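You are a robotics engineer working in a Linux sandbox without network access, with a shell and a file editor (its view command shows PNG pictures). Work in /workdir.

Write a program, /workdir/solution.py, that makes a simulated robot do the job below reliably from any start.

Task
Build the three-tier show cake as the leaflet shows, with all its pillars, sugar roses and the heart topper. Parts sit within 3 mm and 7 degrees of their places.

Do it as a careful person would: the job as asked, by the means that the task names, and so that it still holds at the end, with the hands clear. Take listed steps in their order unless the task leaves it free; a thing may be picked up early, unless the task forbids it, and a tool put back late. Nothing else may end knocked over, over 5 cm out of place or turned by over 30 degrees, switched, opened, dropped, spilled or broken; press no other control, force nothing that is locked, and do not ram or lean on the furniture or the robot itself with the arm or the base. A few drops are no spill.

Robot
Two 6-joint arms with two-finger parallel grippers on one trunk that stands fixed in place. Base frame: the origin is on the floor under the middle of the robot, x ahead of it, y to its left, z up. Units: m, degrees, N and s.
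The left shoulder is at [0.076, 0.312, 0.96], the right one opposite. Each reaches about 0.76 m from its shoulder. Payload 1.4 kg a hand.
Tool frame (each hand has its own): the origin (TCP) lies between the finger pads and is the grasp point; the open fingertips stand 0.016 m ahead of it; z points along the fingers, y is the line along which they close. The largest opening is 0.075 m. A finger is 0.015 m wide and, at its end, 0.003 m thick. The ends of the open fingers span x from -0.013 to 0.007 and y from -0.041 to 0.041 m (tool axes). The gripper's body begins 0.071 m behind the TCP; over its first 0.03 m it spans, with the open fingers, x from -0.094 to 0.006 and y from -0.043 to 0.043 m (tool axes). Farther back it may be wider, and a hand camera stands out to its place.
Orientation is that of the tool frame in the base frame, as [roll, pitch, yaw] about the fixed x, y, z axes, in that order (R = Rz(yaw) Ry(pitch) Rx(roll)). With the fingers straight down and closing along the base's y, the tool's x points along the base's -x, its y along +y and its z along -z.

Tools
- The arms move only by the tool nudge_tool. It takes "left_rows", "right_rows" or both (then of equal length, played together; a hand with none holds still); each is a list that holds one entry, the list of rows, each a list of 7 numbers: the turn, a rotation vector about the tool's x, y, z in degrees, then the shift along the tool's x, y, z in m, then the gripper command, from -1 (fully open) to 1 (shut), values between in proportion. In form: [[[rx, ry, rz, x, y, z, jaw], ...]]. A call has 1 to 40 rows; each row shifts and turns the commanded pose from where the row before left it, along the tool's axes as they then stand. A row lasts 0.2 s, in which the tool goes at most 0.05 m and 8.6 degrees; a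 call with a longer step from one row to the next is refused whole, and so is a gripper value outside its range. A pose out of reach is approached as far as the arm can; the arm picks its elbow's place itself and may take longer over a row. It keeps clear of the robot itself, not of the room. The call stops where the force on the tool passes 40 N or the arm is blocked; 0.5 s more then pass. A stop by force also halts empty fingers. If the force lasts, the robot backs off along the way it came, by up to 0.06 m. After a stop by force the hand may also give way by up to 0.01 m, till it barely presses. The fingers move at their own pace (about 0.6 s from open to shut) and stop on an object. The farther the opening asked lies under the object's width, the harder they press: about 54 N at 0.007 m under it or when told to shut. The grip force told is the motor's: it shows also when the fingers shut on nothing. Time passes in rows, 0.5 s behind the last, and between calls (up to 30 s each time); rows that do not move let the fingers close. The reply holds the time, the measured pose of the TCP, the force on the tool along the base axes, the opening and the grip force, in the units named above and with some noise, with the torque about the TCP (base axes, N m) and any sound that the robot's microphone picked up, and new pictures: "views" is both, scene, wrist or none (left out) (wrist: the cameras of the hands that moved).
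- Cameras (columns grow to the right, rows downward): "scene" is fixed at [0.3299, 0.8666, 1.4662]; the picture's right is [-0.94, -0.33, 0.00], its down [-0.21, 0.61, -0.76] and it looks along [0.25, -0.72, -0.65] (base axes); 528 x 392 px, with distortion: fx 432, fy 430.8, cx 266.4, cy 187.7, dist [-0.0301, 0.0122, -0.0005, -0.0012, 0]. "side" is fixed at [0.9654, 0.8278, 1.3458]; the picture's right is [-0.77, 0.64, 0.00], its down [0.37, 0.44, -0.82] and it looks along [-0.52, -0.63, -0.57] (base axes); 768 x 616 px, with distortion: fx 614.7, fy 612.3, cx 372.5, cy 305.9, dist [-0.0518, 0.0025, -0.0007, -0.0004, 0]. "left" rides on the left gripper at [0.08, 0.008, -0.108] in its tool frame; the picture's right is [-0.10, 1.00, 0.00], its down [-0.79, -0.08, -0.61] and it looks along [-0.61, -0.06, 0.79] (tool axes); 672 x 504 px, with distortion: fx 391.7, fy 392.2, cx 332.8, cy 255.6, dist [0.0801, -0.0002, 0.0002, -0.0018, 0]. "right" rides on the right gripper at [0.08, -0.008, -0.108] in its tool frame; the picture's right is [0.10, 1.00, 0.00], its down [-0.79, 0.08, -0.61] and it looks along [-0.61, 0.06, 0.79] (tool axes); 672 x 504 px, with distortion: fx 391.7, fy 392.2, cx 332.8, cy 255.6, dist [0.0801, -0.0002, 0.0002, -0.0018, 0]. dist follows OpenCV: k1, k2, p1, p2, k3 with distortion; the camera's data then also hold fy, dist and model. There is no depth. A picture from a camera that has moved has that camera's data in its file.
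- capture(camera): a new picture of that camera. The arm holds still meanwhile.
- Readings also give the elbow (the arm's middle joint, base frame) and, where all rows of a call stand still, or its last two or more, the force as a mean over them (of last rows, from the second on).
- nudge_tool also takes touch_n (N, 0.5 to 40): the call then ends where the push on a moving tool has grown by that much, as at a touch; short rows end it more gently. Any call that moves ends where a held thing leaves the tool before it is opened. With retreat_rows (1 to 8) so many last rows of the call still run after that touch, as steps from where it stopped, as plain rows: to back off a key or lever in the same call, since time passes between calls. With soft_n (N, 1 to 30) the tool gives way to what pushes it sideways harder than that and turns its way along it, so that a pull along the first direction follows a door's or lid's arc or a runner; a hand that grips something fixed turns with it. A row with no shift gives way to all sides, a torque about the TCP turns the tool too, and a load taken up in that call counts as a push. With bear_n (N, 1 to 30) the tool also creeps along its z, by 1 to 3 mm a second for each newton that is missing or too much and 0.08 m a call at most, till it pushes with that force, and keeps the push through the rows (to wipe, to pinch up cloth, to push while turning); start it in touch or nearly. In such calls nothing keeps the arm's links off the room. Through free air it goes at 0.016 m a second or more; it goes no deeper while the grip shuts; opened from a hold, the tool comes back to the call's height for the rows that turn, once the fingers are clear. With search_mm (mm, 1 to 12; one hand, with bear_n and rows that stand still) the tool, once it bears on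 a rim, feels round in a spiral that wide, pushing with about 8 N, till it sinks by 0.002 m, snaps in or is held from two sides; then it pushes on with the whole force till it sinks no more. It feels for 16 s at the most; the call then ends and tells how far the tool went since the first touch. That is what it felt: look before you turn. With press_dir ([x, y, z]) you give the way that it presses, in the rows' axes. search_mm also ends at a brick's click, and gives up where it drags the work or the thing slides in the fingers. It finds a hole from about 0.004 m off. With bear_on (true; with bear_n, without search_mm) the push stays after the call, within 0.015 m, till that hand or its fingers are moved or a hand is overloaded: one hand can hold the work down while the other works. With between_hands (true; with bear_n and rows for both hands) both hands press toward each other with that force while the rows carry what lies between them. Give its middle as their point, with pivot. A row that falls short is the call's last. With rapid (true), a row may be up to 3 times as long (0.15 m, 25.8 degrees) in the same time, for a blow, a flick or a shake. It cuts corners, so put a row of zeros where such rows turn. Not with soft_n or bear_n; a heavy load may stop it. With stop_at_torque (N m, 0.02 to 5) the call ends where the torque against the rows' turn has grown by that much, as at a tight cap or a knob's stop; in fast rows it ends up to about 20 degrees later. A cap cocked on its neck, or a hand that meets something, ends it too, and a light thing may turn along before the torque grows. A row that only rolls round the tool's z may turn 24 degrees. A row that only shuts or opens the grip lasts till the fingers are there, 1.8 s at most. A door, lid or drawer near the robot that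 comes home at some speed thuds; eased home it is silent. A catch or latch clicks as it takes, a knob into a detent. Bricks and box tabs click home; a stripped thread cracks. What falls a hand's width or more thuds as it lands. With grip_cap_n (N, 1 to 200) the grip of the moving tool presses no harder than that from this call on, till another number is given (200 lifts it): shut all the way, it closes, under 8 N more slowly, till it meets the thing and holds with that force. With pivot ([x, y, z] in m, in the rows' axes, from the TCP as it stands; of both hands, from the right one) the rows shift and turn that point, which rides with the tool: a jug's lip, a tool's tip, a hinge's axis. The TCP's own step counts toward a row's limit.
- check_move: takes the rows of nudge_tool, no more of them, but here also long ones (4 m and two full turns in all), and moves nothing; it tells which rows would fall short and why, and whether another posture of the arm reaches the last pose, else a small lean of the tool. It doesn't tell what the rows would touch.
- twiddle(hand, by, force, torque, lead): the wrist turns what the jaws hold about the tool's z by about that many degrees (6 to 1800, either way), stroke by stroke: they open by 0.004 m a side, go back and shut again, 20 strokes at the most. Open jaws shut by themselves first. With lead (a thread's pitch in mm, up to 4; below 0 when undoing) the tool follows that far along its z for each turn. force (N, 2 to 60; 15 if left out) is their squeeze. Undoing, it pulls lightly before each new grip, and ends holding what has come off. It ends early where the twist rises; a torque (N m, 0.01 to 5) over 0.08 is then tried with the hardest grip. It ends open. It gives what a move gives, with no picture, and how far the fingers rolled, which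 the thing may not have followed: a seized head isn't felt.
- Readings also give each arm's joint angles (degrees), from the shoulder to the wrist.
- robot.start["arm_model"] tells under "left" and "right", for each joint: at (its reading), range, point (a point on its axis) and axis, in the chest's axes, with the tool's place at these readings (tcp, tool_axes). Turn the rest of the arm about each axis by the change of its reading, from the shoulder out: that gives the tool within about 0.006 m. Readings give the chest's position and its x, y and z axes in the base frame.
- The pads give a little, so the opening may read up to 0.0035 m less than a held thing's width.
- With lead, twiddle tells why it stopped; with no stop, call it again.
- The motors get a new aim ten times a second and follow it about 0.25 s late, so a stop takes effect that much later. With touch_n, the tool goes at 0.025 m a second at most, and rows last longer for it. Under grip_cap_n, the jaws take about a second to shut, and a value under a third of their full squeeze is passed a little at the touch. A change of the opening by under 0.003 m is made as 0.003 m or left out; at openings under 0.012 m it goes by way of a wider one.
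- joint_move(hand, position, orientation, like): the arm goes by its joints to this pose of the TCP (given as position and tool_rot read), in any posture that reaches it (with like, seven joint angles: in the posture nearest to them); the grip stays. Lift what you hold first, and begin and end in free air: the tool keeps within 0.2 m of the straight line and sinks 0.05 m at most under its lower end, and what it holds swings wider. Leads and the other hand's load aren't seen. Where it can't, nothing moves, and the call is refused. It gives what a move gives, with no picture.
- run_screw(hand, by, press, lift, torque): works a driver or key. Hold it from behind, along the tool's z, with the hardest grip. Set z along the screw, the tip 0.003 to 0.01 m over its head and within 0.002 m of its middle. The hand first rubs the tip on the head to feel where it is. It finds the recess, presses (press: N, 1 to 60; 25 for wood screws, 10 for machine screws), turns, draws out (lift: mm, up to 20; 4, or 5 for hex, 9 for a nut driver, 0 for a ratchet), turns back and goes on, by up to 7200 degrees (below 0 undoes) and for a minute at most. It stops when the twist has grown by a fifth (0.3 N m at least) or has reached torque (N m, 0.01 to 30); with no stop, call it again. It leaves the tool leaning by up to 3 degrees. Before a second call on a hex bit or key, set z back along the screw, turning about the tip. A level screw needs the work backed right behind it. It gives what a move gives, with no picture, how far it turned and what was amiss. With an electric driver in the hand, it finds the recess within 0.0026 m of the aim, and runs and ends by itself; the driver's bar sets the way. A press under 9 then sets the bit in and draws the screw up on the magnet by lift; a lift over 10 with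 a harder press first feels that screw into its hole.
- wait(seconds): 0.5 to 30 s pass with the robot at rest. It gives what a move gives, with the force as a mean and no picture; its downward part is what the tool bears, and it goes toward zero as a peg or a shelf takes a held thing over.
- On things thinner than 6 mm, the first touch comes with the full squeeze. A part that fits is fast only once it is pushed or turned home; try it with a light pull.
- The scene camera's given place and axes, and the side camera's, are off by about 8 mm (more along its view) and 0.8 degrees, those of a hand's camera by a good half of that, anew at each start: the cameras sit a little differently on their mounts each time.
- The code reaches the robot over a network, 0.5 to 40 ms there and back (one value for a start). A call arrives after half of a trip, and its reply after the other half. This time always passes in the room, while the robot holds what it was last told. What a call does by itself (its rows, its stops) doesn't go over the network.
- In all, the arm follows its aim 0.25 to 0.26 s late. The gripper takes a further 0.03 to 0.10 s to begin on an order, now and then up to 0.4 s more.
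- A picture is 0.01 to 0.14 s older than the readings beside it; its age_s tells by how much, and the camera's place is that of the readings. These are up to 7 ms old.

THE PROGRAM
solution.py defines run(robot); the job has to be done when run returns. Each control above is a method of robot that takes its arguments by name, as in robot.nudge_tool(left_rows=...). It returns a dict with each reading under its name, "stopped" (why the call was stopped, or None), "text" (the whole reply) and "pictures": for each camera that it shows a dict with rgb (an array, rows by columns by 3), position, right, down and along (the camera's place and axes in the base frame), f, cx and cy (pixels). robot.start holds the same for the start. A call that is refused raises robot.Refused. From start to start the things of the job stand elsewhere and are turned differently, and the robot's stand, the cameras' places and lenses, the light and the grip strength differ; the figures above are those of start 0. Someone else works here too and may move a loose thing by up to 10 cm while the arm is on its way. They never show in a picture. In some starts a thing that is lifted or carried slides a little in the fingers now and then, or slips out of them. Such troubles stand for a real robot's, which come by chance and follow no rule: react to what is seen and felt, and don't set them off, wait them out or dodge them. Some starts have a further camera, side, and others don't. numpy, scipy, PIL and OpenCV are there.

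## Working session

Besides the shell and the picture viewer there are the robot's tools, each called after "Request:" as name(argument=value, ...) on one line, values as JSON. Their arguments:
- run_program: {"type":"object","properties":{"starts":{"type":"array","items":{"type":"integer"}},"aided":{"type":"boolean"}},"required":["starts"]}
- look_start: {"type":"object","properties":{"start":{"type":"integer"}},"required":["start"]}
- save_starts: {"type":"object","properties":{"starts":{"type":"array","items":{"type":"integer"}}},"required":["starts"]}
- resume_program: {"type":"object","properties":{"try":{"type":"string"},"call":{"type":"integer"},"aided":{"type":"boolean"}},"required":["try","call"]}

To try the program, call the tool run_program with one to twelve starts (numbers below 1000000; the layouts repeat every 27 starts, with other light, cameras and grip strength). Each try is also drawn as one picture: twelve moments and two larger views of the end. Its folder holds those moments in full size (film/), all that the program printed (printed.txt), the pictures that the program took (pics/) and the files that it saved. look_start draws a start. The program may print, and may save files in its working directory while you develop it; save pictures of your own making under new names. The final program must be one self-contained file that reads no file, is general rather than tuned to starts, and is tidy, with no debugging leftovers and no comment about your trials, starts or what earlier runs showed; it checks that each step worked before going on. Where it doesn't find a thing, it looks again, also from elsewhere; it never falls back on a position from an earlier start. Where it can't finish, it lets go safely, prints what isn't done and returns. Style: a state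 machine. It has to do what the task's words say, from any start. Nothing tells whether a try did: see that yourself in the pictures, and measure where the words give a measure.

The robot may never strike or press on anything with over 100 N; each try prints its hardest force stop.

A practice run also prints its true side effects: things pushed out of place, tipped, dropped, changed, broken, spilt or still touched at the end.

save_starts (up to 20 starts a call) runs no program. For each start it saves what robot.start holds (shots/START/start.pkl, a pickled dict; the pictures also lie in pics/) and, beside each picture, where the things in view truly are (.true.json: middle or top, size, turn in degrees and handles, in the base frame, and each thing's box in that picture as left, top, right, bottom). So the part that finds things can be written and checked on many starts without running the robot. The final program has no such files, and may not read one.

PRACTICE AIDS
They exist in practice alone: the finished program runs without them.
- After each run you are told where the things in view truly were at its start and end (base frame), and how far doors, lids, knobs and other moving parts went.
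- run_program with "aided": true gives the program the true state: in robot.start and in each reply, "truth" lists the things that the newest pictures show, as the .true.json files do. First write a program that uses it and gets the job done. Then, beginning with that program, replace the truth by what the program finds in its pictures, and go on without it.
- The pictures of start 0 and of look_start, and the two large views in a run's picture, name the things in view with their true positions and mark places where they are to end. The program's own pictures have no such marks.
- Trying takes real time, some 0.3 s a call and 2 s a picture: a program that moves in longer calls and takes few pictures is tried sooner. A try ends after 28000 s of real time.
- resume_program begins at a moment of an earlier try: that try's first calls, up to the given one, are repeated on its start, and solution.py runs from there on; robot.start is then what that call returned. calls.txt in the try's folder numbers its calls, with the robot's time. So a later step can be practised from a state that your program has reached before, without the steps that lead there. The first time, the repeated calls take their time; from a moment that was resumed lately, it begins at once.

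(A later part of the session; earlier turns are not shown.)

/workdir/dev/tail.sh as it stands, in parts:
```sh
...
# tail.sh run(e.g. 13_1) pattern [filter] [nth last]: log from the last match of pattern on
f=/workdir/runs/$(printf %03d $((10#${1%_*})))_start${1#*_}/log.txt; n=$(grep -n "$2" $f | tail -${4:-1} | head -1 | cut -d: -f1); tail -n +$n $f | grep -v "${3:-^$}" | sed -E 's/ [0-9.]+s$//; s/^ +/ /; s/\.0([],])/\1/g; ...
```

Request:
run_program(starts=[297,298,299,300,301,302,303,304,305,306,307,308])

```text
start 297: the program ran to its end; ended at 864 s after 583 calls; force stops 0; side effects: none; picture: runs/023_start297/film.png
truly, at the start (base frame, m): large dummy tier middle [0.609, 0.034, 0.783], turned -94.0 degrees; medium dummy tier middle [0.57, 0.42, 0.803], turned -61.0 degrees; small dummy tier middle [0.478, -0.335, 0.798], turned -43.0 degrees; long pillar middle [0.469, 0.271, 0.794], turned 87.0 degrees; short pillar middle [0.466, 0.215, 0.786], turned 87.0 degrees; long pillar middle [0.527, 0.268, 0.794], turned 87.0 degrees; short pillar middle [0.524, 0.212, 0.786], turned 87.0 degrees; long pillar middle [0.584, 0.265, 0.794], turned 87.0 degrees; short pillar middle [0.581, 0.209, 0.786], turned 87.0 degrees; pink sugar rose middle [0.472, -0.213, 0.774], turned -120.0 degrees; pink sugar rose middle [0.53, -0.157, 0.774], turned 140.0 degrees; pink sugar rose middle [0.588, -0.213, 0.774], turned -20.0 degrees; red sugar rose middle [0.472, -0.157, 0.778], turned 90.0 degrees; yellow sugar rose middle [0.53, -0.213, 0.774], turned -70.0 degrees; heart topper middle [0.588, -0.157, 0.793], turned -90.0 degrees; wooden riser middle [0.478, -0.335, 0.758], turned 112.0 degrees
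truly, at the end (base frame, m): large dummy tier middle [0.609, 0.034, 0.783], turned -94.0 degrees; medium dummy tier middle [0.609, 0.034, 0.916], turned -94.0 degrees; small dummy tier middle [0.488, -0.343, 0.801], turned -42.0 degrees; long pillar middle [0.655, 0.031, 0.845], turned 87.0 degrees; short pillar middle [0.643, 0.032, 0.965], turned 101.0 degrees; long pillar middle [0.588, 0.075, 0.845], turned 86.0 degrees; short pillar middle [0.594, 0.064, 0.965], turned 86.0 degrees; long pillar middle [0.583, -0.004, 0.845], turned 83.0 degrees; short pillar middle [0.59, 0.005, 0.965], turned 112.0 degrees; pink sugar rose middle [0.644, -0.035, 0.825], turned -124.0 degrees; pink sugar rose middle [0.652, 0.099, 0.825], turned 152.0 degrees; pink sugar rose middle [0.531, 0.04, 0.825], turned -24.0 degrees; red sugar rose middle [0.609, 0.035, 0.829], turned 86.0 degrees; yellow sugar rose middle [0.609, 0.034, 0.953], turned -72.0 degrees; heart topper middle [0.588, -0.157, 0.793], turned -90.0 degrees; wooden riser middle [0.491, -0.358, 0.758], turned 109.0 degrees
the small tier is not where it was
the small tier is not where it was
the small tier is not where it was
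the small tier is not where it was
the small tier is not where it was
not found: small tier
the small tier is not where it was
not done: small tier, heart
placed 12/14, 583 calls, 222 pictures, 1301 s

start 298: the program ran to its end; ended at 771 s after 565 calls; force stops 0; side effects: none; picture: runs/023_start298/film.png
truly, at the start (base frame, m): large dummy tier middle [0.604, 0.025, 0.783], turned -89.0 degrees; medium dummy tier middle [0.535, 0.451, 0.803], turned -47.0 degrees; small dummy tier middle [0.688, -0.341, 0.798], turned -41.0 degrees; long pillar middle [0.458, 0.268, 0.794], turned 92.0 degrees; short pillar middle [0.46, 0.212, 0.786], turned 92.0 degrees; long pillar middle [0.516, 0.27, 0.794], turned 92.0 degrees; short pillar middle [0.518, 0.214, 0.786], turned 92.0 degrees; long pillar middle [0.574, 0.272, 0.794], turned 92.0 degrees; short pillar middle [0.576, 0.216, 0.786], turned 92.0 degrees; pink sugar rose middle [0.453, -0.2, 0.774], turned -121.0 degrees; pink sugar rose middle [0.512, -0.144, 0.774], turned 139.0 degrees; pink sugar rose middle [0.569, -0.201, 0.774], turned -21.0 degrees; red sugar rose middle [0.454, -0.144, 0.778], turned 89.0 degrees; yellow sugar rose middle [0.511, -0.2, 0.774], turned -71.0 degrees; heart topper middle [0.57, -0.145, 0.793], turned -91.0 degrees; wooden riser middle [0.535, 0.451, 0.758], turned 108.0 degrees
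truly, at the end (base frame, m): large dummy tier middle [0.604, 0.025, 0.783], turned -89.0 degrees; medium dummy tier middle [0.605, 0.025, 0.916], turned -89.0 degrees; small dummy tier middle [0.604, 0.025, 1.023], turned -90.0 degrees; long pillar middle [0.651, 0.026, 0.845], turned 90.0 degrees; short pillar middle [0.638, 0.025, 0.965], turned 111.0 degrees; long pillar middle [0.581, 0.065, 0.845], turned 90.0 degrees; short pillar middle [0.587, 0.054, 0.965], turned 91.0 degrees; long pillar middle [0.582, -0.015, 0.845], turned 91.0 degrees; short pillar middle [0.588, -0.005, 0.965], turned 91.0 degrees; pink sugar rose middle [0.644, -0.041, 0.825], turned -118.0 degrees; pink sugar rose middle [0.643, 0.093, 0.825], turned 142.0 degrees; pink sugar rose middle [0.526, 0.025, 0.825], turned -19.0 degrees; red sugar rose middle [0.604, 0.026, 0.829], turned 91.0 degrees; yellow sugar rose middle [0.604, 0.025, 0.953], turned -71.0 degrees; heart topper middle [0.604, 0.026, 1.074], turned -89.0 degrees; wooden riser middle [0.535, 0.451, 0.758], turned 108.0 degrees
the cake is built
placed 14/14, 565 calls, 190 pictures, 1111 s

start 299: the program ran to its end; ended at 749 s after 550 calls; force stops 0; side effects: none; picture: runs/023_start299/film.png
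truly, at the start (base frame, m): large dummy tier middle [0.568, 0.03, 0.783], turned -89.0 degrees; medium dummy tier middle [0.486, 0.44, 0.803], turned -77.0 degrees; small dummy tier middle [0.601, -0.324, 0.798], turned -71.0 degrees; long pillar middle [0.444, 0.264, 0.794], turned 91.0 degrees; short pillar middle [0.445, 0.208, 0.786], turned 91.0 degrees; long pillar middle [0.502, 0.265, 0.794], turned 91.0 degrees; short pillar middle [0.503, 0.209, 0.786], turned 91.0 degrees; long pillar middle [0.56, 0.266, 0.794], turned 91.0 degrees; short pillar middle [0.561, 0.21, 0.786], turned 91.0 degrees; pink sugar rose middle [0.482, -0.202, 0.774], turned -119.0 degrees; pink sugar rose middle [0.538, -0.145, 0.774], turned 141.0 degrees; pink sugar rose middle [0.598, -0.199, 0.774], turned -19.0 degrees; red sugar rose middle [0.48, -0.146, 0.778], turned 91.0 degrees; yellow sugar rose middle [0.54, -0.201, 0.774], turned -69.0 degrees; heart topper middle [0.596, -0.143, 0.793], turned -89.0 degrees; wooden riser middle [0.486, 0.44, 0.758], turned 78.0 degrees
truly, at the end (base frame, m): large dummy tier middle [0.569, 0.03, 0.783], turned -89.0 degrees; medium dummy tier middle [0.569, 0.029, 0.916], turned -89.0 degrees; small dummy tier middle [0.569, 0.029, 1.023], turned -89.0 degrees; long pillar middle [0.615, 0.03, 0.845], turned 91.0 degrees; short pillar middle [0.603, 0.029, 0.965], turned 94.0 degrees; long pillar middle [0.545, 0.069, 0.845], turned 91.0 degrees; short pillar middle [0.551, 0.058, 0.965], turned 91.0 degrees; long pillar middle [0.546, -0.011, 0.845], turned 90.0 degrees; short pillar middle [0.552, -0.001, 0.965], turned 91.0 degrees; pink sugar rose middle [0.607, 0.099, 0.825], turned -104.0 degrees; pink sugar rose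 middle [0.609, -0.037, 0.825], turned 141.0 degrees; pink sugar rose middle [0.491, 0.03, 0.825], turned -20.0 degrees; red sugar rose middle [0.569, 0.031, 0.829], turned 90.0 degrees; yellow sugar rose middle [0.569, 0.028, 0.953], turned -69.0 degrees; heart topper middle [0.568, 0.03, 1.074], turned -90.0 degrees; wooden riser middle [0.485, 0.44, 0.758], turned 78.0 degrees
the cake is built
placed 14/14, 550 calls, 197 pictures, 1136 s

start 300: the program ran to its end; ended at 779 s after 569 calls; force stops 0; side effects: none; picture: runs/023_start300/film.png
truly, at the start (base frame, m): large dummy tier middle [0.608, 0.028, 0.783], turned -98.0 degrees; medium dummy tier middle [0.524, 0.407, 0.803], turned -88.0 degrees; small dummy tier middle [0.552, -0.379, 0.798], turned -71.0 degrees; long pillar middle [0.46, 0.271, 0.794], turned 88.0 degrees; short pillar middle [0.458, 0.215, 0.786], turned 88.0 degrees; long pillar middle [0.518, 0.269, 0.794], turned 88.0 degrees; short pillar middle [0.516, 0.213, 0.786], turned 88.0 degrees; long pillar middle [0.576, 0.267, 0.794], turned 88.0 degrees; short pillar middle [0.574, 0.211, 0.786], turned 88.0 degrees; pink sugar rose middle [0.472, -0.213, 0.774], turned -120.0 degrees; pink sugar rose middle [0.53, -0.157, 0.774], turned 140.0 degrees; pink sugar rose middle [0.588, -0.213, 0.774], turned -20.0 degrees; red sugar rose middle [0.472, -0.157, 0.778], turned 90.0 degrees; yellow sugar rose middle [0.53, -0.213, 0.774], turned -70.0 degrees; heart topper middle [0.588, -0.157, 0.793], turned -90.0 degrees; wooden riser middle [0.524, 0.407, 0.758], turned 67.0 degrees
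truly, at the end (base frame, m): large dummy tier middle [0.608, 0.028, 0.783], turned -98.0 degrees; medium dummy tier middle [0.608, 0.029, 0.916], turned -98.0 degrees; small dummy tier middle [0.608, 0.029, 1.023], turned -98.0 degrees; long pillar middle [0.654, 0.022, 0.845], turned 83.0 degrees; short pillar middle [0.641, 0.024, 0.965], turned 102.0 degrees; long pillar middle [0.59, 0.071, 0.845], turned 82.0 degrees; short pillar middle [0.595, 0.06, 0.965], turned 83.0 degrees; long pillar middle [0.579, -0.008, 0.845], turned 82.0 degrees; short pillar middle [0.587, 0.002, 0.965], turned 108.0 degrees; pink sugar rose middle [0.638, -0.044, 0.825], turned -128.0 degrees; pink sugar rose middle [0.656, 0.091, 0.825], turned 142.0 degrees; pink sugar rose middle [0.531, 0.04, 0.825], turned -28.0 degrees; red sugar rose middle [0.608, 0.029, 0.829], turned 82.0 degrees; yellow sugar rose middle [0.608, 0.028, 0.953], turned -78.0 degrees; heart topper middle [0.609, 0.029, 1.074], turned -98.0 degrees; wooden riser middle [0.524, 0.407, 0.758], turned 67.0 degrees
the cake is built
placed 14/14, 569 calls, 196 pictures, 1084 s

start 301: the program ran to its end; ended at 806 s after 606 calls; force stops 0; side effects: none; picture: runs/023_start301/film.png
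truly, at the start (base frame, m): large dummy tier middle [0.604, 0.016, 0.783], turned -91.0 degrees; medium dummy tier middle [0.505, 0.447, 0.803], turned -104.0 degrees; small dummy tier middle [0.639, -0.353, 0.798], turned -56.0 degrees; long pillar middle [0.479, 0.257, 0.794], turned 90.0 degrees; short pillar middle [0.479, 0.201, 0.786], turned 90.0 degrees; long pillar middle [0.537, 0.257, 0.794], turned 90.0 degrees; short pillar middle [0.537, 0.201, 0.786], turned 90.0 degrees; long pillar middle [0.595, 0.257, 0.794], turned 90.0 degrees; short pillar middle [0.595, 0.201, 0.786], turned 90.0 degrees; pink sugar rose middle [0.472, -0.213, 0.774], turned -120.0 degrees; pink sugar rose middle [0.53, -0.157, 0.774], turned 140.0 degrees; pink sugar rose middle [0.588, -0.213, 0.774], turned -20.0 degrees; red sugar rose middle [0.472, -0.157, 0.778], turned 90.0 degrees; yellow sugar rose middle [0.53, -0.213, 0.774], turned -70.0 degrees; heart topper middle [0.588, -0.157, 0.793], turned -90.0 degrees; wooden riser middle [0.505, 0.447, 0.758], turned 51.0 degrees
truly, at the end (base frame, m): large dummy tier middle [0.604, 0.016, 0.783], turned -91.0 degrees; medium dummy tier middle [0.603, 0.015, 0.916], turned -90.0 degrees; small dummy tier middle [0.603, 0.016, 1.023], turned -90.0 degrees; long pillar middle [0.65, 0.015, 0.845], turned 89.0 degrees; short pillar middle [0.637, 0.016, 0.965], turned 90.0 degrees; long pillar middle [0.581, 0.056, 0.845], turned 89.0 degrees; short pillar middle [0.586, 0.045, 0.965], turned 90.0 degrees; long pillar middle [0.581, -0.024, 0.845], turned 89.0 degrees; short pillar middle [0.586, -0.014, 0.965], turned 89.0 degrees; pink sugar rose middle [0.643, -0.052, 0.825], turned -121.0 degrees; pink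 sugar rose middle [0.645, 0.083, 0.825], turned 140.0 degrees; pink sugar rose middle [0.526, 0.017, 0.825], turned -21.0 degrees; red sugar rose middle [0.604, 0.016, 0.829], turned 89.0 degrees; yellow sugar rose middle [0.604, 0.016, 0.953], turned -70.0 degrees; heart topper middle [0.603, 0.016, 1.074], turned -89.0 degrees; wooden riser middle [0.505, 0.447, 0.758], turned 51.0 degrees
the cake is built
placed 14/14, 606 calls, 195 pictures, 1161 s

start 302: the program ran to its end; ended at 781 s after 581 calls; force stops 0; side effects: none; picture: runs/023_start302/film.png
truly, at the start (base frame, m): large dummy tier middle [0.582, 0.028, 0.783], turned -93.0 degrees; medium dummy tier middle [0.614, 0.46, 0.803], turned -84.0 degrees; small dummy tier middle [0.465, -0.34, 0.798], turned -38.0 degrees; long pillar middle [0.472, 0.273, 0.794], turned 90.0 degrees; short pillar middle [0.472, 0.217, 0.786], turned 90.0 degrees; long pillar middle [0.53, 0.273, 0.794], turned 90.0 degrees; short pillar middle [0.53, 0.217, 0.786], turned 90.0 degrees; long pillar middle [0.588, 0.273, 0.794], turned 90.0 degrees; short pillar middle [0.588, 0.217, 0.786], turned 90.0 degrees; pink sugar rose middle [0.472, -0.213, 0.774], turned -120.0 degrees; pink sugar rose middle [0.53, -0.157, 0.774], turned 140.0 degrees; pink sugar rose middle [0.588, -0.213, 0.774], turned -20.0 degrees; red sugar rose middle [0.472, -0.157, 0.778], turned 90.0 degrees; yellow sugar rose middle [0.53, -0.213, 0.774], turned -70.0 degrees; heart topper middle [0.588, -0.157, 0.793], turned -90.0 degrees; wooden riser middle [0.465, -0.34, 0.758], turned 117.0 degrees
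truly, at the end (base frame, m): large dummy tier middle [0.582, 0.028, 0.783], turned -93.0 degrees; medium dummy tier middle [0.582, 0.028, 0.916], turned -92.0 degrees; small dummy tier middle [0.582, 0.029, 1.023], turned 27.0 degrees; long pillar middle [0.628, 0.027, 0.845], turned 87.0 degrees; short pillar middle [0.616, 0.027, 0.965], turned 87.0 degrees; long pillar middle [0.561, 0.069, 0.845], turned 88.0 degrees; short pillar middle [0.566, 0.059, 0.965], turned 87.0 degrees; long pillar middle [0.557, -0.011, 0.845], turned 87.0 degrees; short pillar middle [0.564, 0.0, 0.965], turned 88.0 degrees; pink sugar rose middle [0.618, -0.041, 0.825], turned -123.0 degrees; pink sugar rose middle [0.624, 0.094, 0.825], turned 138.0 degrees; pink sugar rose middle [0.504, 0.033, 0.825], turned -23.0 degrees; red sugar rose middle [0.582, 0.029, 0.829], turned 88.0 degrees; yellow sugar rose middle [0.582, 0.029, 0.953], turned -62.0 degrees; heart topper middle [0.582, 0.029, 1.074], turned -92.0 degrees; wooden riser middle [0.465, -0.34, 0.758], turned 117.0 degrees
the cake is built
placed 14/14, 581 calls, 205 pictures, 1149 s

start 303: the program ran to its end; ended at 781 s after 577 calls; force stops 0; side effects: none; picture: runs/023_start303/film.png
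truly, at the start (base frame, m): large dummy tier middle [0.596, 0.032, 0.783], turned -84.0 degrees; medium dummy tier middle [0.615, 0.406, 0.803], turned -98.0 degrees; small dummy tier middle [0.547, -0.369, 0.798], turned -53.0 degrees; long pillar middle [0.472, 0.273, 0.794], turned 90.0 degrees; short pillar middle [0.472, 0.217, 0.786], turned 90.0 degrees; long pillar middle [0.53, 0.273, 0.794], turned 90.0 degrees; short pillar middle [0.53, 0.217, 0.786], turned 90.0 degrees; long pillar middle [0.588, 0.273, 0.794], turned 90.0 degrees; short pillar middle [0.588, 0.217, 0.786], turned 90.0 degrees; pink sugar rose middle [0.472, -0.213, 0.774], turned -120.0 degrees; pink sugar rose middle [0.53, -0.157, 0.774], turned 140.0 degrees; pink sugar rose middle [0.588, -0.213, 0.774], turned -20.0 degrees; red sugar rose middle [0.472, -0.157, 0.778], turned 90.0 degrees; yellow sugar rose middle [0.53, -0.213, 0.774], turned -70.0 degrees; heart topper middle [0.588, -0.157, 0.793], turned -90.0 degrees; wooden riser middle [0.547, -0.369, 0.758], turned 102.0 degrees
truly, at the end (base frame, m): large dummy tier middle [0.596, 0.032, 0.783], turned -84.0 degrees; medium dummy tier middle [0.595, 0.031, 0.916], turned -84.0 degrees; small dummy tier middle [0.596, 0.032, 1.023], turned -85.0 degrees; long pillar middle [0.642, 0.036, 0.845], turned 96.0 degrees; short pillar middle [0.629, 0.035, 0.965], turned 93.0 degrees; long pillar middle [0.569, 0.069, 0.845], turned 96.0 degrees; short pillar middle [0.576, 0.059, 0.965], turned 108.0 degrees; long pillar middle [0.577, -0.01, 0.845], turned 96.0 degrees; pink sugar rose middle [0.642, -0.031, 0.825], turned -115.0 degrees; pink sugar rose middle [0.629, 0.103, 0.825], turned 147.0 degrees; pink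 sugar rose middle [0.518, 0.024, 0.825], turned -14.0 degrees; red sugar rose middle [0.596, 0.033, 0.829], turned 96.0 degrees; yellow sugar rose middle [0.595, 0.032, 0.953], turned -64.0 degrees; heart topper middle [0.595, 0.033, 1.074], turned -84.0 degrees; wooden riser middle [0.547, -0.369, 0.758], turned 102.0 degrees; pillar rack middle [0.53, 0.245, 0.758], turned -90.0 degrees
the cake is built
placed 14/14, 577 calls, 196 pictures, 1161 s

start 304: the program ran to its end; ended at 784 s after 585 calls; force stops 0; side effects: none; picture: runs/023_start304/film.png
truly, at the start (base frame, m): large dummy tier middle [0.596, 0.025, 0.783], turned -90.0 degrees; medium dummy tier middle [0.571, 0.445, 0.803], turned -86.0 degrees; small dummy tier middle [0.522, -0.364, 0.798], turned -30.0 degrees; long pillar middle [0.446, 0.263, 0.794], turned 91.0 degrees; short pillar middle [0.447, 0.207, 0.786], turned 91.0 degrees; long pillar middle [0.504, 0.265, 0.794], turned 91.0 degrees; short pillar middle [0.505, 0.209, 0.786], turned 91.0 degrees; long pillar middle [0.562, 0.266, 0.794], turned 91.0 degrees; short pillar middle [0.563, 0.21, 0.786], turned 91.0 degrees; pink sugar rose middle [0.463, -0.208, 0.774], turned -122.0 degrees; pink sugar rose middle [0.522, -0.154, 0.774], turned 138.0 degrees; pink sugar rose middle [0.578, -0.212, 0.774], turned -22.0 degrees; red sugar rose middle [0.464, -0.152, 0.778], turned 88.0 degrees; yellow sugar rose middle [0.521, -0.21, 0.774], turned -72.0 degrees; heart topper middle [0.58, -0.156, 0.793], turned -92.0 degrees; wooden riser middle [0.522, -0.364, 0.758], turned 125.0 degrees
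truly, at the end (base frame, m): large dummy tier middle [0.596, 0.025, 0.783], turned -90.0 degrees; medium dummy tier middle [0.597, 0.025, 0.916], turned -90.0 degrees; small dummy tier middle [0.597, 0.026, 1.023], turned -91.0 degrees; long pillar middle [0.643, 0.025, 0.845], turned 88.0 degrees; short pillar middle [0.631, 0.025, 0.965], turned 111.0 degrees; long pillar middle [0.574, 0.065, 0.845], turned 89.0 degrees; short pillar middle [0.58, 0.055, 0.965], turned 90.0 degrees; long pillar middle [0.573, -0.015, 0.845], turned 89.0 degrees; short pillar middle [0.58, -0.004, 0.965], turned 91.0 degrees; pink sugar rose middle [0.636, -0.043, 0.825], turned -120.0 degrees; pink sugar rose middle [0.637, 0.093, 0.825], turned 140.0 degrees; pink sugar rose middle [0.519, 0.027, 0.825], turned -20.0 degrees; red sugar rose middle [0.597, 0.026, 0.829], turned 90.0 degrees; yellow sugar rose middle [0.597, 0.026, 0.953], turned -71.0 degrees; heart topper middle [0.598, 0.026, 1.074], turned -90.0 degrees; wooden riser middle [0.522, -0.364, 0.758], turned 125.0 degrees
the cake is built
placed 14/14, 585 calls, 195 pictures, 1115 s

start 305: the program ran to its end; ended at 770 s after 574 calls; force stops 0; side effects: none; picture: runs/023_start305/film.png
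truly, at the start (base frame, m): large dummy tier middle [0.606, 0.017, 0.783], turned -87.0 degrees; medium dummy tier middle [0.631, 0.398, 0.803], turned -93.0 degrees; small dummy tier middle [0.529, -0.316, 0.798], turned -94.0 degrees; long pillar middle [0.446, 0.251, 0.794], turned 92.0 degrees; short pillar middle [0.448, 0.195, 0.786], turned 92.0 degrees; long pillar middle [0.504, 0.253, 0.794], turned 92.0 degrees; short pillar middle [0.506, 0.197, 0.786], turned 92.0 degrees; long pillar middle [0.562, 0.255, 0.794], turned 92.0 degrees; short pillar middle [0.564, 0.199, 0.786], turned 92.0 degrees; pink sugar rose middle [0.472, -0.213, 0.774], turned -120.0 degrees; pink sugar rose middle [0.53, -0.157, 0.774], turned 140.0 degrees; pink sugar rose middle [0.588, -0.213, 0.774], turned -20.0 degrees; red sugar rose middle [0.472, -0.157, 0.778], turned 90.0 degrees; yellow sugar rose middle [0.53, -0.213, 0.774], turned -70.0 degrees; heart topper middle [0.588, -0.157, 0.793], turned -90.0 degrees; wooden riser middle [0.529, -0.316, 0.758], turned 61.0 degrees
truly, at the end (base frame, m): large dummy tier middle [0.606, 0.017, 0.783], turned -87.0 degrees; medium dummy tier middle [0.606, 0.016, 0.916], turned -87.0 degrees; small dummy tier middle [0.605, 0.016, 1.023], turned -87.0 degrees; long pillar middle [0.652, 0.019, 0.845], turned 93.0 degrees; short pillar middle [0.64, 0.017, 0.965], turned 114.0 degrees; long pillar middle [0.581, 0.055, 0.845], turned 93.0 degrees; short pillar middle [0.587, 0.044, 0.965], turned 92.0 degrees; long pillar middle [0.585, -0.024, 0.845], turned 94.0 degrees; short pillar middle [0.59, -0.015, 0.965], turned 95.0 degrees; pink sugar rose middle [0.643, 0.087, 0.825], turned -98.0 degrees; pink sugar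 rose middle [0.649, -0.048, 0.825], turned 143.0 degrees; pink sugar rose middle [0.528, 0.014, 0.825], turned -17.0 degrees; red sugar rose middle [0.606, 0.017, 0.829], turned 93.0 degrees; yellow sugar rose middle [0.606, 0.016, 0.953], turned -62.0 degrees; heart topper middle [0.605, 0.016, 1.074], turned -87.0 degrees; wooden riser middle [0.529, -0.317, 0.758], turned 60.0 degrees
the cake is built
placed 14/14, 574 calls, 194 pictures, 1150 s

start 306: the program ran to its end; ended at 760 s after 544 calls; force stops 0; side effects: none; picture: runs/023_start306/film.png
truly, at the start (base frame, m): large dummy tier middle [0.591, 0.042, 0.783], turned -92.0 degrees; medium dummy tier middle [0.448, 0.429, 0.803], turned -81.0 degrees; small dummy tier middle [0.676, -0.356, 0.798], turned -96.0 degrees; long pillar middle [0.472, 0.273, 0.794], turned 90.0 degrees; short pillar middle [0.472, 0.217, 0.786], turned 90.0 degrees; long pillar middle [0.53, 0.273, 0.794], turned 90.0 degrees; short pillar middle [0.53, 0.217, 0.786], turned 90.0 degrees; long pillar middle [0.588, 0.273, 0.794], turned 90.0 degrees; short pillar middle [0.588, 0.217, 0.786], turned 90.0 degrees; pink sugar rose middle [0.465, -0.197, 0.774], turned -120.0 degrees; pink sugar rose middle [0.522, -0.14, 0.774], turned 140.0 degrees; pink sugar rose middle [0.581, -0.196, 0.774], turned -20.0 degrees; red sugar rose middle [0.464, -0.141, 0.778], turned 90.0 degrees; yellow sugar rose middle [0.523, -0.196, 0.774], turned -70.0 degrees; heart topper middle [0.58, -0.14, 0.793], turned -90.0 degrees; wooden riser middle [0.448, 0.429, 0.758], turned 74.0 degrees
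truly, at the end (base frame, m): large dummy tier middle [0.591, 0.042, 0.783], turned -92.0 degrees; medium dummy tier middle [0.592, 0.042, 0.916], turned -93.0 degrees; small dummy tier middle [0.592, 0.043, 1.023], turned -93.0 degrees; long pillar middle [0.638, 0.04, 0.845], turned 88.0 degrees; short pillar middle [0.626, 0.041, 0.965], turned 87.0 degrees; long pillar middle [0.57, 0.083, 0.845], turned 88.0 degrees; short pillar middle [0.576, 0.073, 0.965], turned 89.0 degrees; long pillar middle [0.567, 0.003, 0.845], turned 87.0 degrees; short pillar middle [0.573, 0.014, 0.965], turned 97.0 degrees; pink sugar rose middle [0.627, -0.026, 0.825], turned -122.0 degrees; pink sugar rose middle [0.634, 0.109, 0.825], turned 138.0 degrees; pink sugar rose middle [0.514, 0.046, 0.825], turned -23.0 degrees; red sugar rose middle [0.591, 0.043, 0.829], turned 87.0 degrees; yellow sugar rose middle [0.592, 0.043, 0.953], turned -73.0 degrees; heart topper middle [0.592, 0.043, 1.074], turned -93.0 degrees; wooden riser middle [0.448, 0.429, 0.758], turned 74.0 degrees
the cake is built
placed 14/14, 544 calls, 186 pictures, 1108 s

start 307: the program ran to its end; ended at 758 s after 560 calls; force stops 0; side effects: none; picture: runs/023_start307/film.png
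truly, at the start (base frame, m): large dummy tier middle [0.542, 0.033, 0.783], turned -97.0 degrees; medium dummy tier middle [0.635, 0.406, 0.803], turned -96.0 degrees; small dummy tier middle [0.523, -0.341, 0.798], turned -74.0 degrees; long pillar middle [0.472, 0.273, 0.794], turned 90.0 degrees; short pillar middle [0.472, 0.217, 0.786], turned 90.0 degrees; long pillar middle [0.53, 0.273, 0.794], turned 90.0 degrees; short pillar middle [0.53, 0.217, 0.786], turned 90.0 degrees; long pillar middle [0.588, 0.273, 0.794], turned 90.0 degrees; short pillar middle [0.588, 0.217, 0.786], turned 90.0 degrees; pink sugar rose middle [0.463, -0.211, 0.774], turned -119.0 degrees; pink sugar rose middle [0.521, -0.154, 0.774], turned 141.0 degrees; pink sugar rose middle [0.579, -0.209, 0.774], turned -19.0 degrees; red sugar rose middle [0.463, -0.155, 0.778], turned 91.0 degrees; yellow sugar rose middle [0.521, -0.21, 0.774], turned -69.0 degrees; heart topper middle [0.579, -0.153, 0.793], turned -89.0 degrees; wooden riser middle [0.523, -0.341, 0.758], turned 81.0 degrees
truly, at the end (base frame, m): large dummy tier middle [0.542, 0.033, 0.783], turned -97.0 degrees; medium dummy tier middle [0.542, 0.032, 0.916], turned -97.0 degrees; small dummy tier middle [0.541, 0.032, 1.023], turned -97.0 degrees; long pillar middle [0.587, 0.027, 0.845], turned 83.0 degrees; short pillar middle [0.575, 0.028, 0.965], turned 80.0 degrees; long pillar middle [0.524, 0.075, 0.845], turned 83.0 degrees; short pillar middle [0.528, 0.063, 0.965], turned 85.0 degrees; long pillar middle [0.514, -0.004, 0.845], turned 83.0 degrees; short pillar middle [0.521, 0.005, 0.965], turned 83.0 degrees; pink sugar rose middle [0.589, 0.096, 0.825], turned -127.0 degrees; pink sugar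 rose middle [0.573, -0.039, 0.825], turned 132.0 degrees; pink sugar rose middle [0.465, 0.043, 0.825], turned -27.0 degrees; red sugar rose middle [0.543, 0.033, 0.829], turned 83.0 degrees; yellow sugar rose middle [0.542, 0.033, 0.953], turned -77.0 degrees; heart topper middle [0.541, 0.032, 1.074], turned -94.0 degrees; wooden riser middle [0.523, -0.341, 0.758], turned 81.0 degrees
the cake is built
placed 14/14, 560 calls, 189 pictures, 1097 s

start 308: the program ran to its end; ended at 776 s after 553 calls; force stops 0; side effects: none; picture: runs/023_start308/film.png
truly, at the start (base frame, m): large dummy tier middle [0.601, 0.036, 0.783], turned -84.0 degrees; medium dummy tier middle [0.638, 0.463, 0.803], turned -71.0 degrees; small dummy tier middle [0.492, -0.35, 0.798], turned -94.0 degrees; long pillar middle [0.472, 0.273, 0.794], turned 90.0 degrees; short pillar middle [0.472, 0.217, 0.786], turned 90.0 degrees; long pillar middle [0.53, 0.273, 0.794], turned 90.0 degrees; short pillar middle [0.53, 0.217, 0.786], turned 90.0 degrees; long pillar middle [0.588, 0.273, 0.794], turned 90.0 degrees; short pillar middle [0.588, 0.217, 0.786], turned 90.0 degrees; pink sugar rose middle [0.472, -0.213, 0.774], turned -120.0 degrees; pink sugar rose middle [0.53, -0.157, 0.774], turned 140.0 degrees; pink sugar rose middle [0.588, -0.213, 0.774], turned -20.0 degrees; red sugar rose middle [0.472, -0.157, 0.778], turned 90.0 degrees; yellow sugar rose middle [0.53, -0.213, 0.774], turned -70.0 degrees; heart topper middle [0.588, -0.157, 0.793], turned -90.0 degrees; wooden riser middle [0.492, -0.35, 0.758], turned 61.0 degrees
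truly, at the end (base frame, m): large dummy tier middle [0.601, 0.036, 0.783], turned -84.0 degrees; medium dummy tier middle [0.601, 0.035, 0.916], turned -85.0 degrees; small dummy tier middle [0.6, 0.036, 1.023], turned -85.0 degrees; long pillar middle [0.647, 0.04, 0.845], turned 91.0 degrees; short pillar middle [0.634, 0.038, 0.965], turned 94.0 degrees; long pillar middle [0.575, 0.073, 0.845], turned 95.0 degrees; short pillar middle [0.581, 0.063, 0.965], turned 95.0 degrees; long pillar middle [0.582, -0.006, 0.845], turned 99.0 degrees; short pillar middle [0.586, 0.004, 0.965], turned 96.0 degrees; pink sugar rose middle [0.647, -0.028, 0.825], turned -114.0 degrees; pink sugar rose middle [0.635, 0.107, 0.825], turned 147.0 degrees; pink sugar rose middle [0.524, 0.029, 0.825], turned -15.0 degrees; red sugar rose middle [0.602, 0.036, 0.829], turned 96.0 degrees; yellow sugar rose middle [0.6, 0.035, 0.953], turned -65.0 degrees; heart topper middle [0.599, 0.036, 1.074], turned -85.0 degrees; wooden riser middle [0.492, -0.35, 0.758], turned 60.0 degrees
the cake is built
placed 14/14, 553 calls, 195 pictures, 1237 s
```

```bash
cd /workdir; python3 dev/rep.py 023 | cut -c1-250; n=$(grep -n "== find_pegs" runs/023_start297/log.txt | head -1 | cut -d: -f1); tail -n +$n runs/023_start297/log.txt | grep -v settle | sed -E 's/ [0-9.]+s$//; s/^ +/ /; s/, /,/g' | cut -c1-150 | head -70
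```

```text
start297 END 12 {'failS': 6} minshare 0.28 maxoff 1.2 | TROUBLE the small tier is not where it was spl:recover@465 TROUBLE the small tier is not where it was spl:recover@483 TROUBLE the small tier is not where it was spl:recover@503 TROUBLE the small
start298 END 14 {} minshare 0.75 maxoff 1.0 | 
start299 END 14 {} minshare 0.76 maxoff 1.0 | yrr:align5
start300 END 14 {} minshare 0.16 maxoff 0.8 | 
start301 END 14 {} minshare 0.65 maxoff 0.9 | spl:nosit(0.51 [0.0, -0.0, -0.0] 0.1)p153
start302 END 14 {} minshare 0.77 maxoff 1.0 | 
start303 END 14 {} minshare 0.76 maxoff 1.1 | lpl:nosit(0.95 [0.1, -0.4, 3.1] 0.2)p75
start304 END 14 {} minshare 0.77 maxoff 0.8 | 
start305 END 14 {} minshare 0.74 maxoff 1.2 | str:slid5/5°p162 str:slid5/3°p163 str:slid5/2°p164
start306 END 14 {} minshare 0.78 maxoff 1.1 | 
start307 END 14 {} minshare 0.76 maxoff 0.9 | mtl:slid18/6°p97 hlt:slid6/2°p179
start308 END 14 {} minshare 0.15 maxoff 1.3 | str:slid6/5°p163
== find_pegs [845s c463] 
 c464 L rows 15 at [676.8,193.1,889.6] lead [1.3,-1.2,-1.3] gap 75.0 bias [-0.3,0.1,-0.1]
 pic164 L small tier: FAIL 0.31 0.35 r0.39 0.36 moved 0.0mm 0.0deg at [811.7,176.2,776.0] yaw 13.6 [('small tier',0.36)]
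 TROUBLE the small tier is not where it was
== recover [858s c465] 
== survey [858s c465] 
 c466 L rows 12 at [464.7,106.4,966.8] lead [0.4,1.0,-0.5] gap 75.0 bias [-0.1,-0.2,0.0]
 pic165 L large tier: ok 0.89 moved 2.6mm 0.3deg at [611.9,29.8,740.0] yaw -4.5 
 pic165 L pillar rack: ok 0.91 moved 0.6mm 0.3deg at [530.4,237.1,740.0] yaw -3.7 
 pic165 L small tier: FAIL r0.32 0.29 moved 0.0mm 0.0deg at [550.0,100.0,776.0] yaw 13.6 [('small tier',0.29)]
 c468 R rows 11 at [385.2,-101.9,973.7] lead [-3.3,-0.1,1.6] gap 75.0 bias [-0.3,0.3,-0.1]
 pic166 R large tier: ok 0.94 moved 1.6mm 0.2deg at [611.5,29.7,740.0] yaw -4.5 
 pic166 R pillar rack: ok 0.92 moved 0.4mm 0.0deg at [530.2,237.2,740.0] yaw -3.8 
 pic166 R flower rack: ok 0.94 moved 1.2mm 0.1deg at [530.5,-188.6,740.0] yaw -0.9 
 pic166 R small tier: FAIL r0.13 0.14 moved 0.0mm 0.0deg at [550.0,-80.0,776.0] yaw 13.6 [('small tier',0.14)]
 c470 L rows 10 at [443.9,354.1,963.2] lead [0.8,0.1,2.4] gap 75.0 bias [-0.1,-0.1,0.1]
 pic167 L large tier: ok 0.87 moved 1.6mm 0.2deg at [611.8,29.5,740.0] yaw -4.6 
 pic167 L pillar rack: ok 0.94 moved 0.5mm 0.2deg at [530.2,236.9,740.0] yaw -3.6 
 pic167 L small tier: FAIL r0.29 0.27 moved 0.0mm 0.0deg at [530.0,360.0,776.0] yaw 13.6 [('small tier',0.27)]
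 c472 R rows 9 at [449.8,-305.9,970.2] lead [-0.0,-0.7,1.2] gap 75.0 bias [-0.2,0.3,0.0]
 pic168 R flower rack: ok 0.87 moved 2.9mm 0.4deg at [530.2,-188.7,740.0] yaw -1.0 
 pic168 R small tier: FAIL r0.44 0.42 moved 0.0mm 0.0deg at [530.0,-330.0,776.0] yaw 13.6 [('small tier',0.42)]
 c474 L rows 5 at [498.3,323.9,990.3] lead [1.9,-0.3,0.1] gap 75.0 bias [0.1,-0.3,0.2]
 pic169 L small tier: FAIL r0.30 0.30 moved 0.0mm 0.0deg at [660.0,330.0,776.0] yaw 13.6 [('small tier',0.3)]
 c476 R rows 5 at [500.0,-321.3,995.9] lead [1.3,-1.2,1.7] gap 75.0 bias [-0.3,0.1,0.0]
 pic170 R small tier: FAIL r0.03 0.04 moved 0.0mm 0.0deg at [660.0,-330.0,776.0] yaw 13.6 [('small tier',0.04)]
 c478 L rows 9 at [367.3,190.8,963.7] lead [-2.0,2.5,1.7] gap 75.0 bias [-0.1,0.0,-0.1]
 pic171 L large tier: ok 0.90 moved 3.4mm 0.3deg at [611.6,29.5,740.0] yaw -4.6 
 pic171 L pillar rack: ok 0.94 moved 0.4mm 0.0deg at [530.0,236.8,740.0] yaw -3.6 
 pic171 L small tier: FAIL r0.46 0.42 moved 0.0mm 0.0deg at [450.0,200.0,776.0] yaw 13.6 [('small tier',0.42)]
 c480 R rows 9 at [369.9,-192.9,973.1] lead [-1.7,-0.0,0.6] gap 75.0 bias [-0.3,-0.1,0.2]
 pic172 R large tier: ok 0.92 moved 2.5mm 0.3deg at [611.5,29.5,740.0] yaw -4.8 
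 pic172 R flower rack: ok 0.92 moved 0.5mm 0.1deg at [530.2,-188.6,740.0] yaw -1.0 
 pic172 R small tier: ok r0.53 0.54 moved 146.3mm 22.7deg at [486.9,-342.0,776.0] yaw 36.3 [('small tier',0.54)]
== choose [936s c481] 
== find_pegs [948s c481] 
 c482 R rows 7 at [370.6,-314.1,890.9] lead [-1.3,1.3,1.0] gap 75.0 bias [-0.0,-0.1,0.1]
 pic173 R small tier: FAIL 0.42 0.42 r0.47 0.43 moved 0.0mm 0.0deg at [486.9,-342.0,776.0] yaw 36.3 [('small tier',0.43)]
 TROUBLE the small tier is not where it was
== recover [965s c483] 
== survey [965s c483] 
 c484 R rows 6 at [403.7,-333.2,970.8] lead [0.5,-0.1,0.7] gap 75.0 bias [-0.2,0.2,0.1]
 pic174 R flower rack: ok 0.89 moved 2.2mm 0.3deg at [530.3,-189.0,740.0] yaw -1.1 
 pic174 R small tier: FAIL r0.54 0.49 moved 0.0mm 0.0deg at [486.9,-342.0,776.0] yaw 36.3 [('small tier',0.49)]
 c486 L rows 6 at [389.9,122.8,988.2] lead [1.3,-0.2,1.3] gap 75.0 bias [-0.2,0.2,-0.0]
 pic175 L large tier: ok 0.86 moved 1.5mm 0.2deg at [611.7,29.1,740.0] yaw -4.6 
 pic175 L pillar rack: ok 0.92 moved 0.4mm 0.1deg at [530.2,236.3,740.0] yaw -3.6 
 pic175 L flower rack: ok 0.88 moved 0.2mm 0.2deg at [530.3,-189.0,740.0] yaw -0.9 
 pic175 L small tier: FAIL r0.42 0.34 moved 0.0mm 0.0deg at [550.0,100.0,776.0] yaw 36.3 [('small tier',0.34)]
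 c488 R rows 10 at [391.9,-101.2,999.1] lead [0.6,1.2,-0.6] gap 75.0 bias [-0.2,-0.1,0.1]
 pic176 R large tier: ok 0.91 moved 1.0mm 0.2deg at [611.5,29.3,740.0] yaw -4.6 
 pic176 R pillar rack: ok 0.88 moved 0.4mm 0.1deg at [530.2,236.5,740.0] yaw -3.7 
 pic176 R flower rack: ok 0.93 moved 0.2mm 0.0deg at [530.3,-188.8,740.0] yaw -0.8 
 pic176 R small tier: FAIL r0.14 0.13 moved 0.0mm 0.0deg at [550.0,-80.0,776.0] yaw 36.3 [('small tier',0.13)]
 c490 L rows 9 at [445.8,339.1,964.8] lead [1.3,0.2,1.2] gap 75.0 bias [-0.2,-0.1,0.2]
 pic177 L pillar rack: ok 0.86 moved 1.8mm 0.2deg at [530.2,236.6,740.0] yaw -3.6 
 pic177 L small tier: ok r0.64 0.64 moved 328.9mm 1.2deg at [804.5,178.8,776.0] yaw 37.5 
 c492 R rows 9 at [449.5,-321.8,971.4] lead [-1.6,0.4,0.5] gap 75.0 bias [-0.2,0.0,0.1]
 pic178 R flower rack: ok 0.86 moved 1.4mm 0.3deg at [530.2,-188.8,740.0] yaw -0.9 
 pic178 R small tier: FAIL r0.49 0.45 moved 0.0mm 0.0deg at [530.0,-330.0,776.0] yaw 36.3 [('small tier',0.45)]
 c494 L rows 5 at [500.2,325.1,992.8] lead [0.5,-1.1,-1.0] gap 75.0 bias [0.0,-0.7,0.5]
 pic179 L small tier: FAIL r0.34 0.36 moved 0.0mm 0.0deg at [660.0,330.0,776.0] yaw 36.3 [('small tier',0.36)]
 c496 R rows 5 at [501.3,-322.9,997.9] lead [-0.2,1.3,0.8] gap 75.0 bias [-0.3,-0.0,0.3]
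 pic180 R small tier: FAIL r0.03 0.03 moved 0.0mm 0.0deg at [660.0,-330.0,776.0] yaw 36.3 [('small tier',0.03)]
 c498 L rows 9 at [365.7,193.9,963.0] lead [-1.0,-0.1,2.9] gap 75.0 bias [-0.1,-0.1,0.2]
 pic181 L large tier: ok 0.89 moved 2.8mm 0.3deg at [611.4,29.1,740.0] yaw -4.6 
 pic181 L pillar rack: ok 0.95 moved 0.5mm 0.1deg at [530.1,236.4,740.0] yaw -3.6 
 pic181 L small tier: FAIL r0.39 0.40 moved 0.0mm 0.0deg at [450.0,200.0,776.0] yaw 36.3 [('small tier',0.4)]
 c500 R rows 9 at [370.0,-192.9,971.8] lead [-3.1,0.4,1.8] gap 75.0 bias [-0.4,-0.0,0.4]
 pic182 R large tier: ok 0.91 moved 2.2mm 0.2deg at [611.4,29.2,740.0] yaw -4.7 
```

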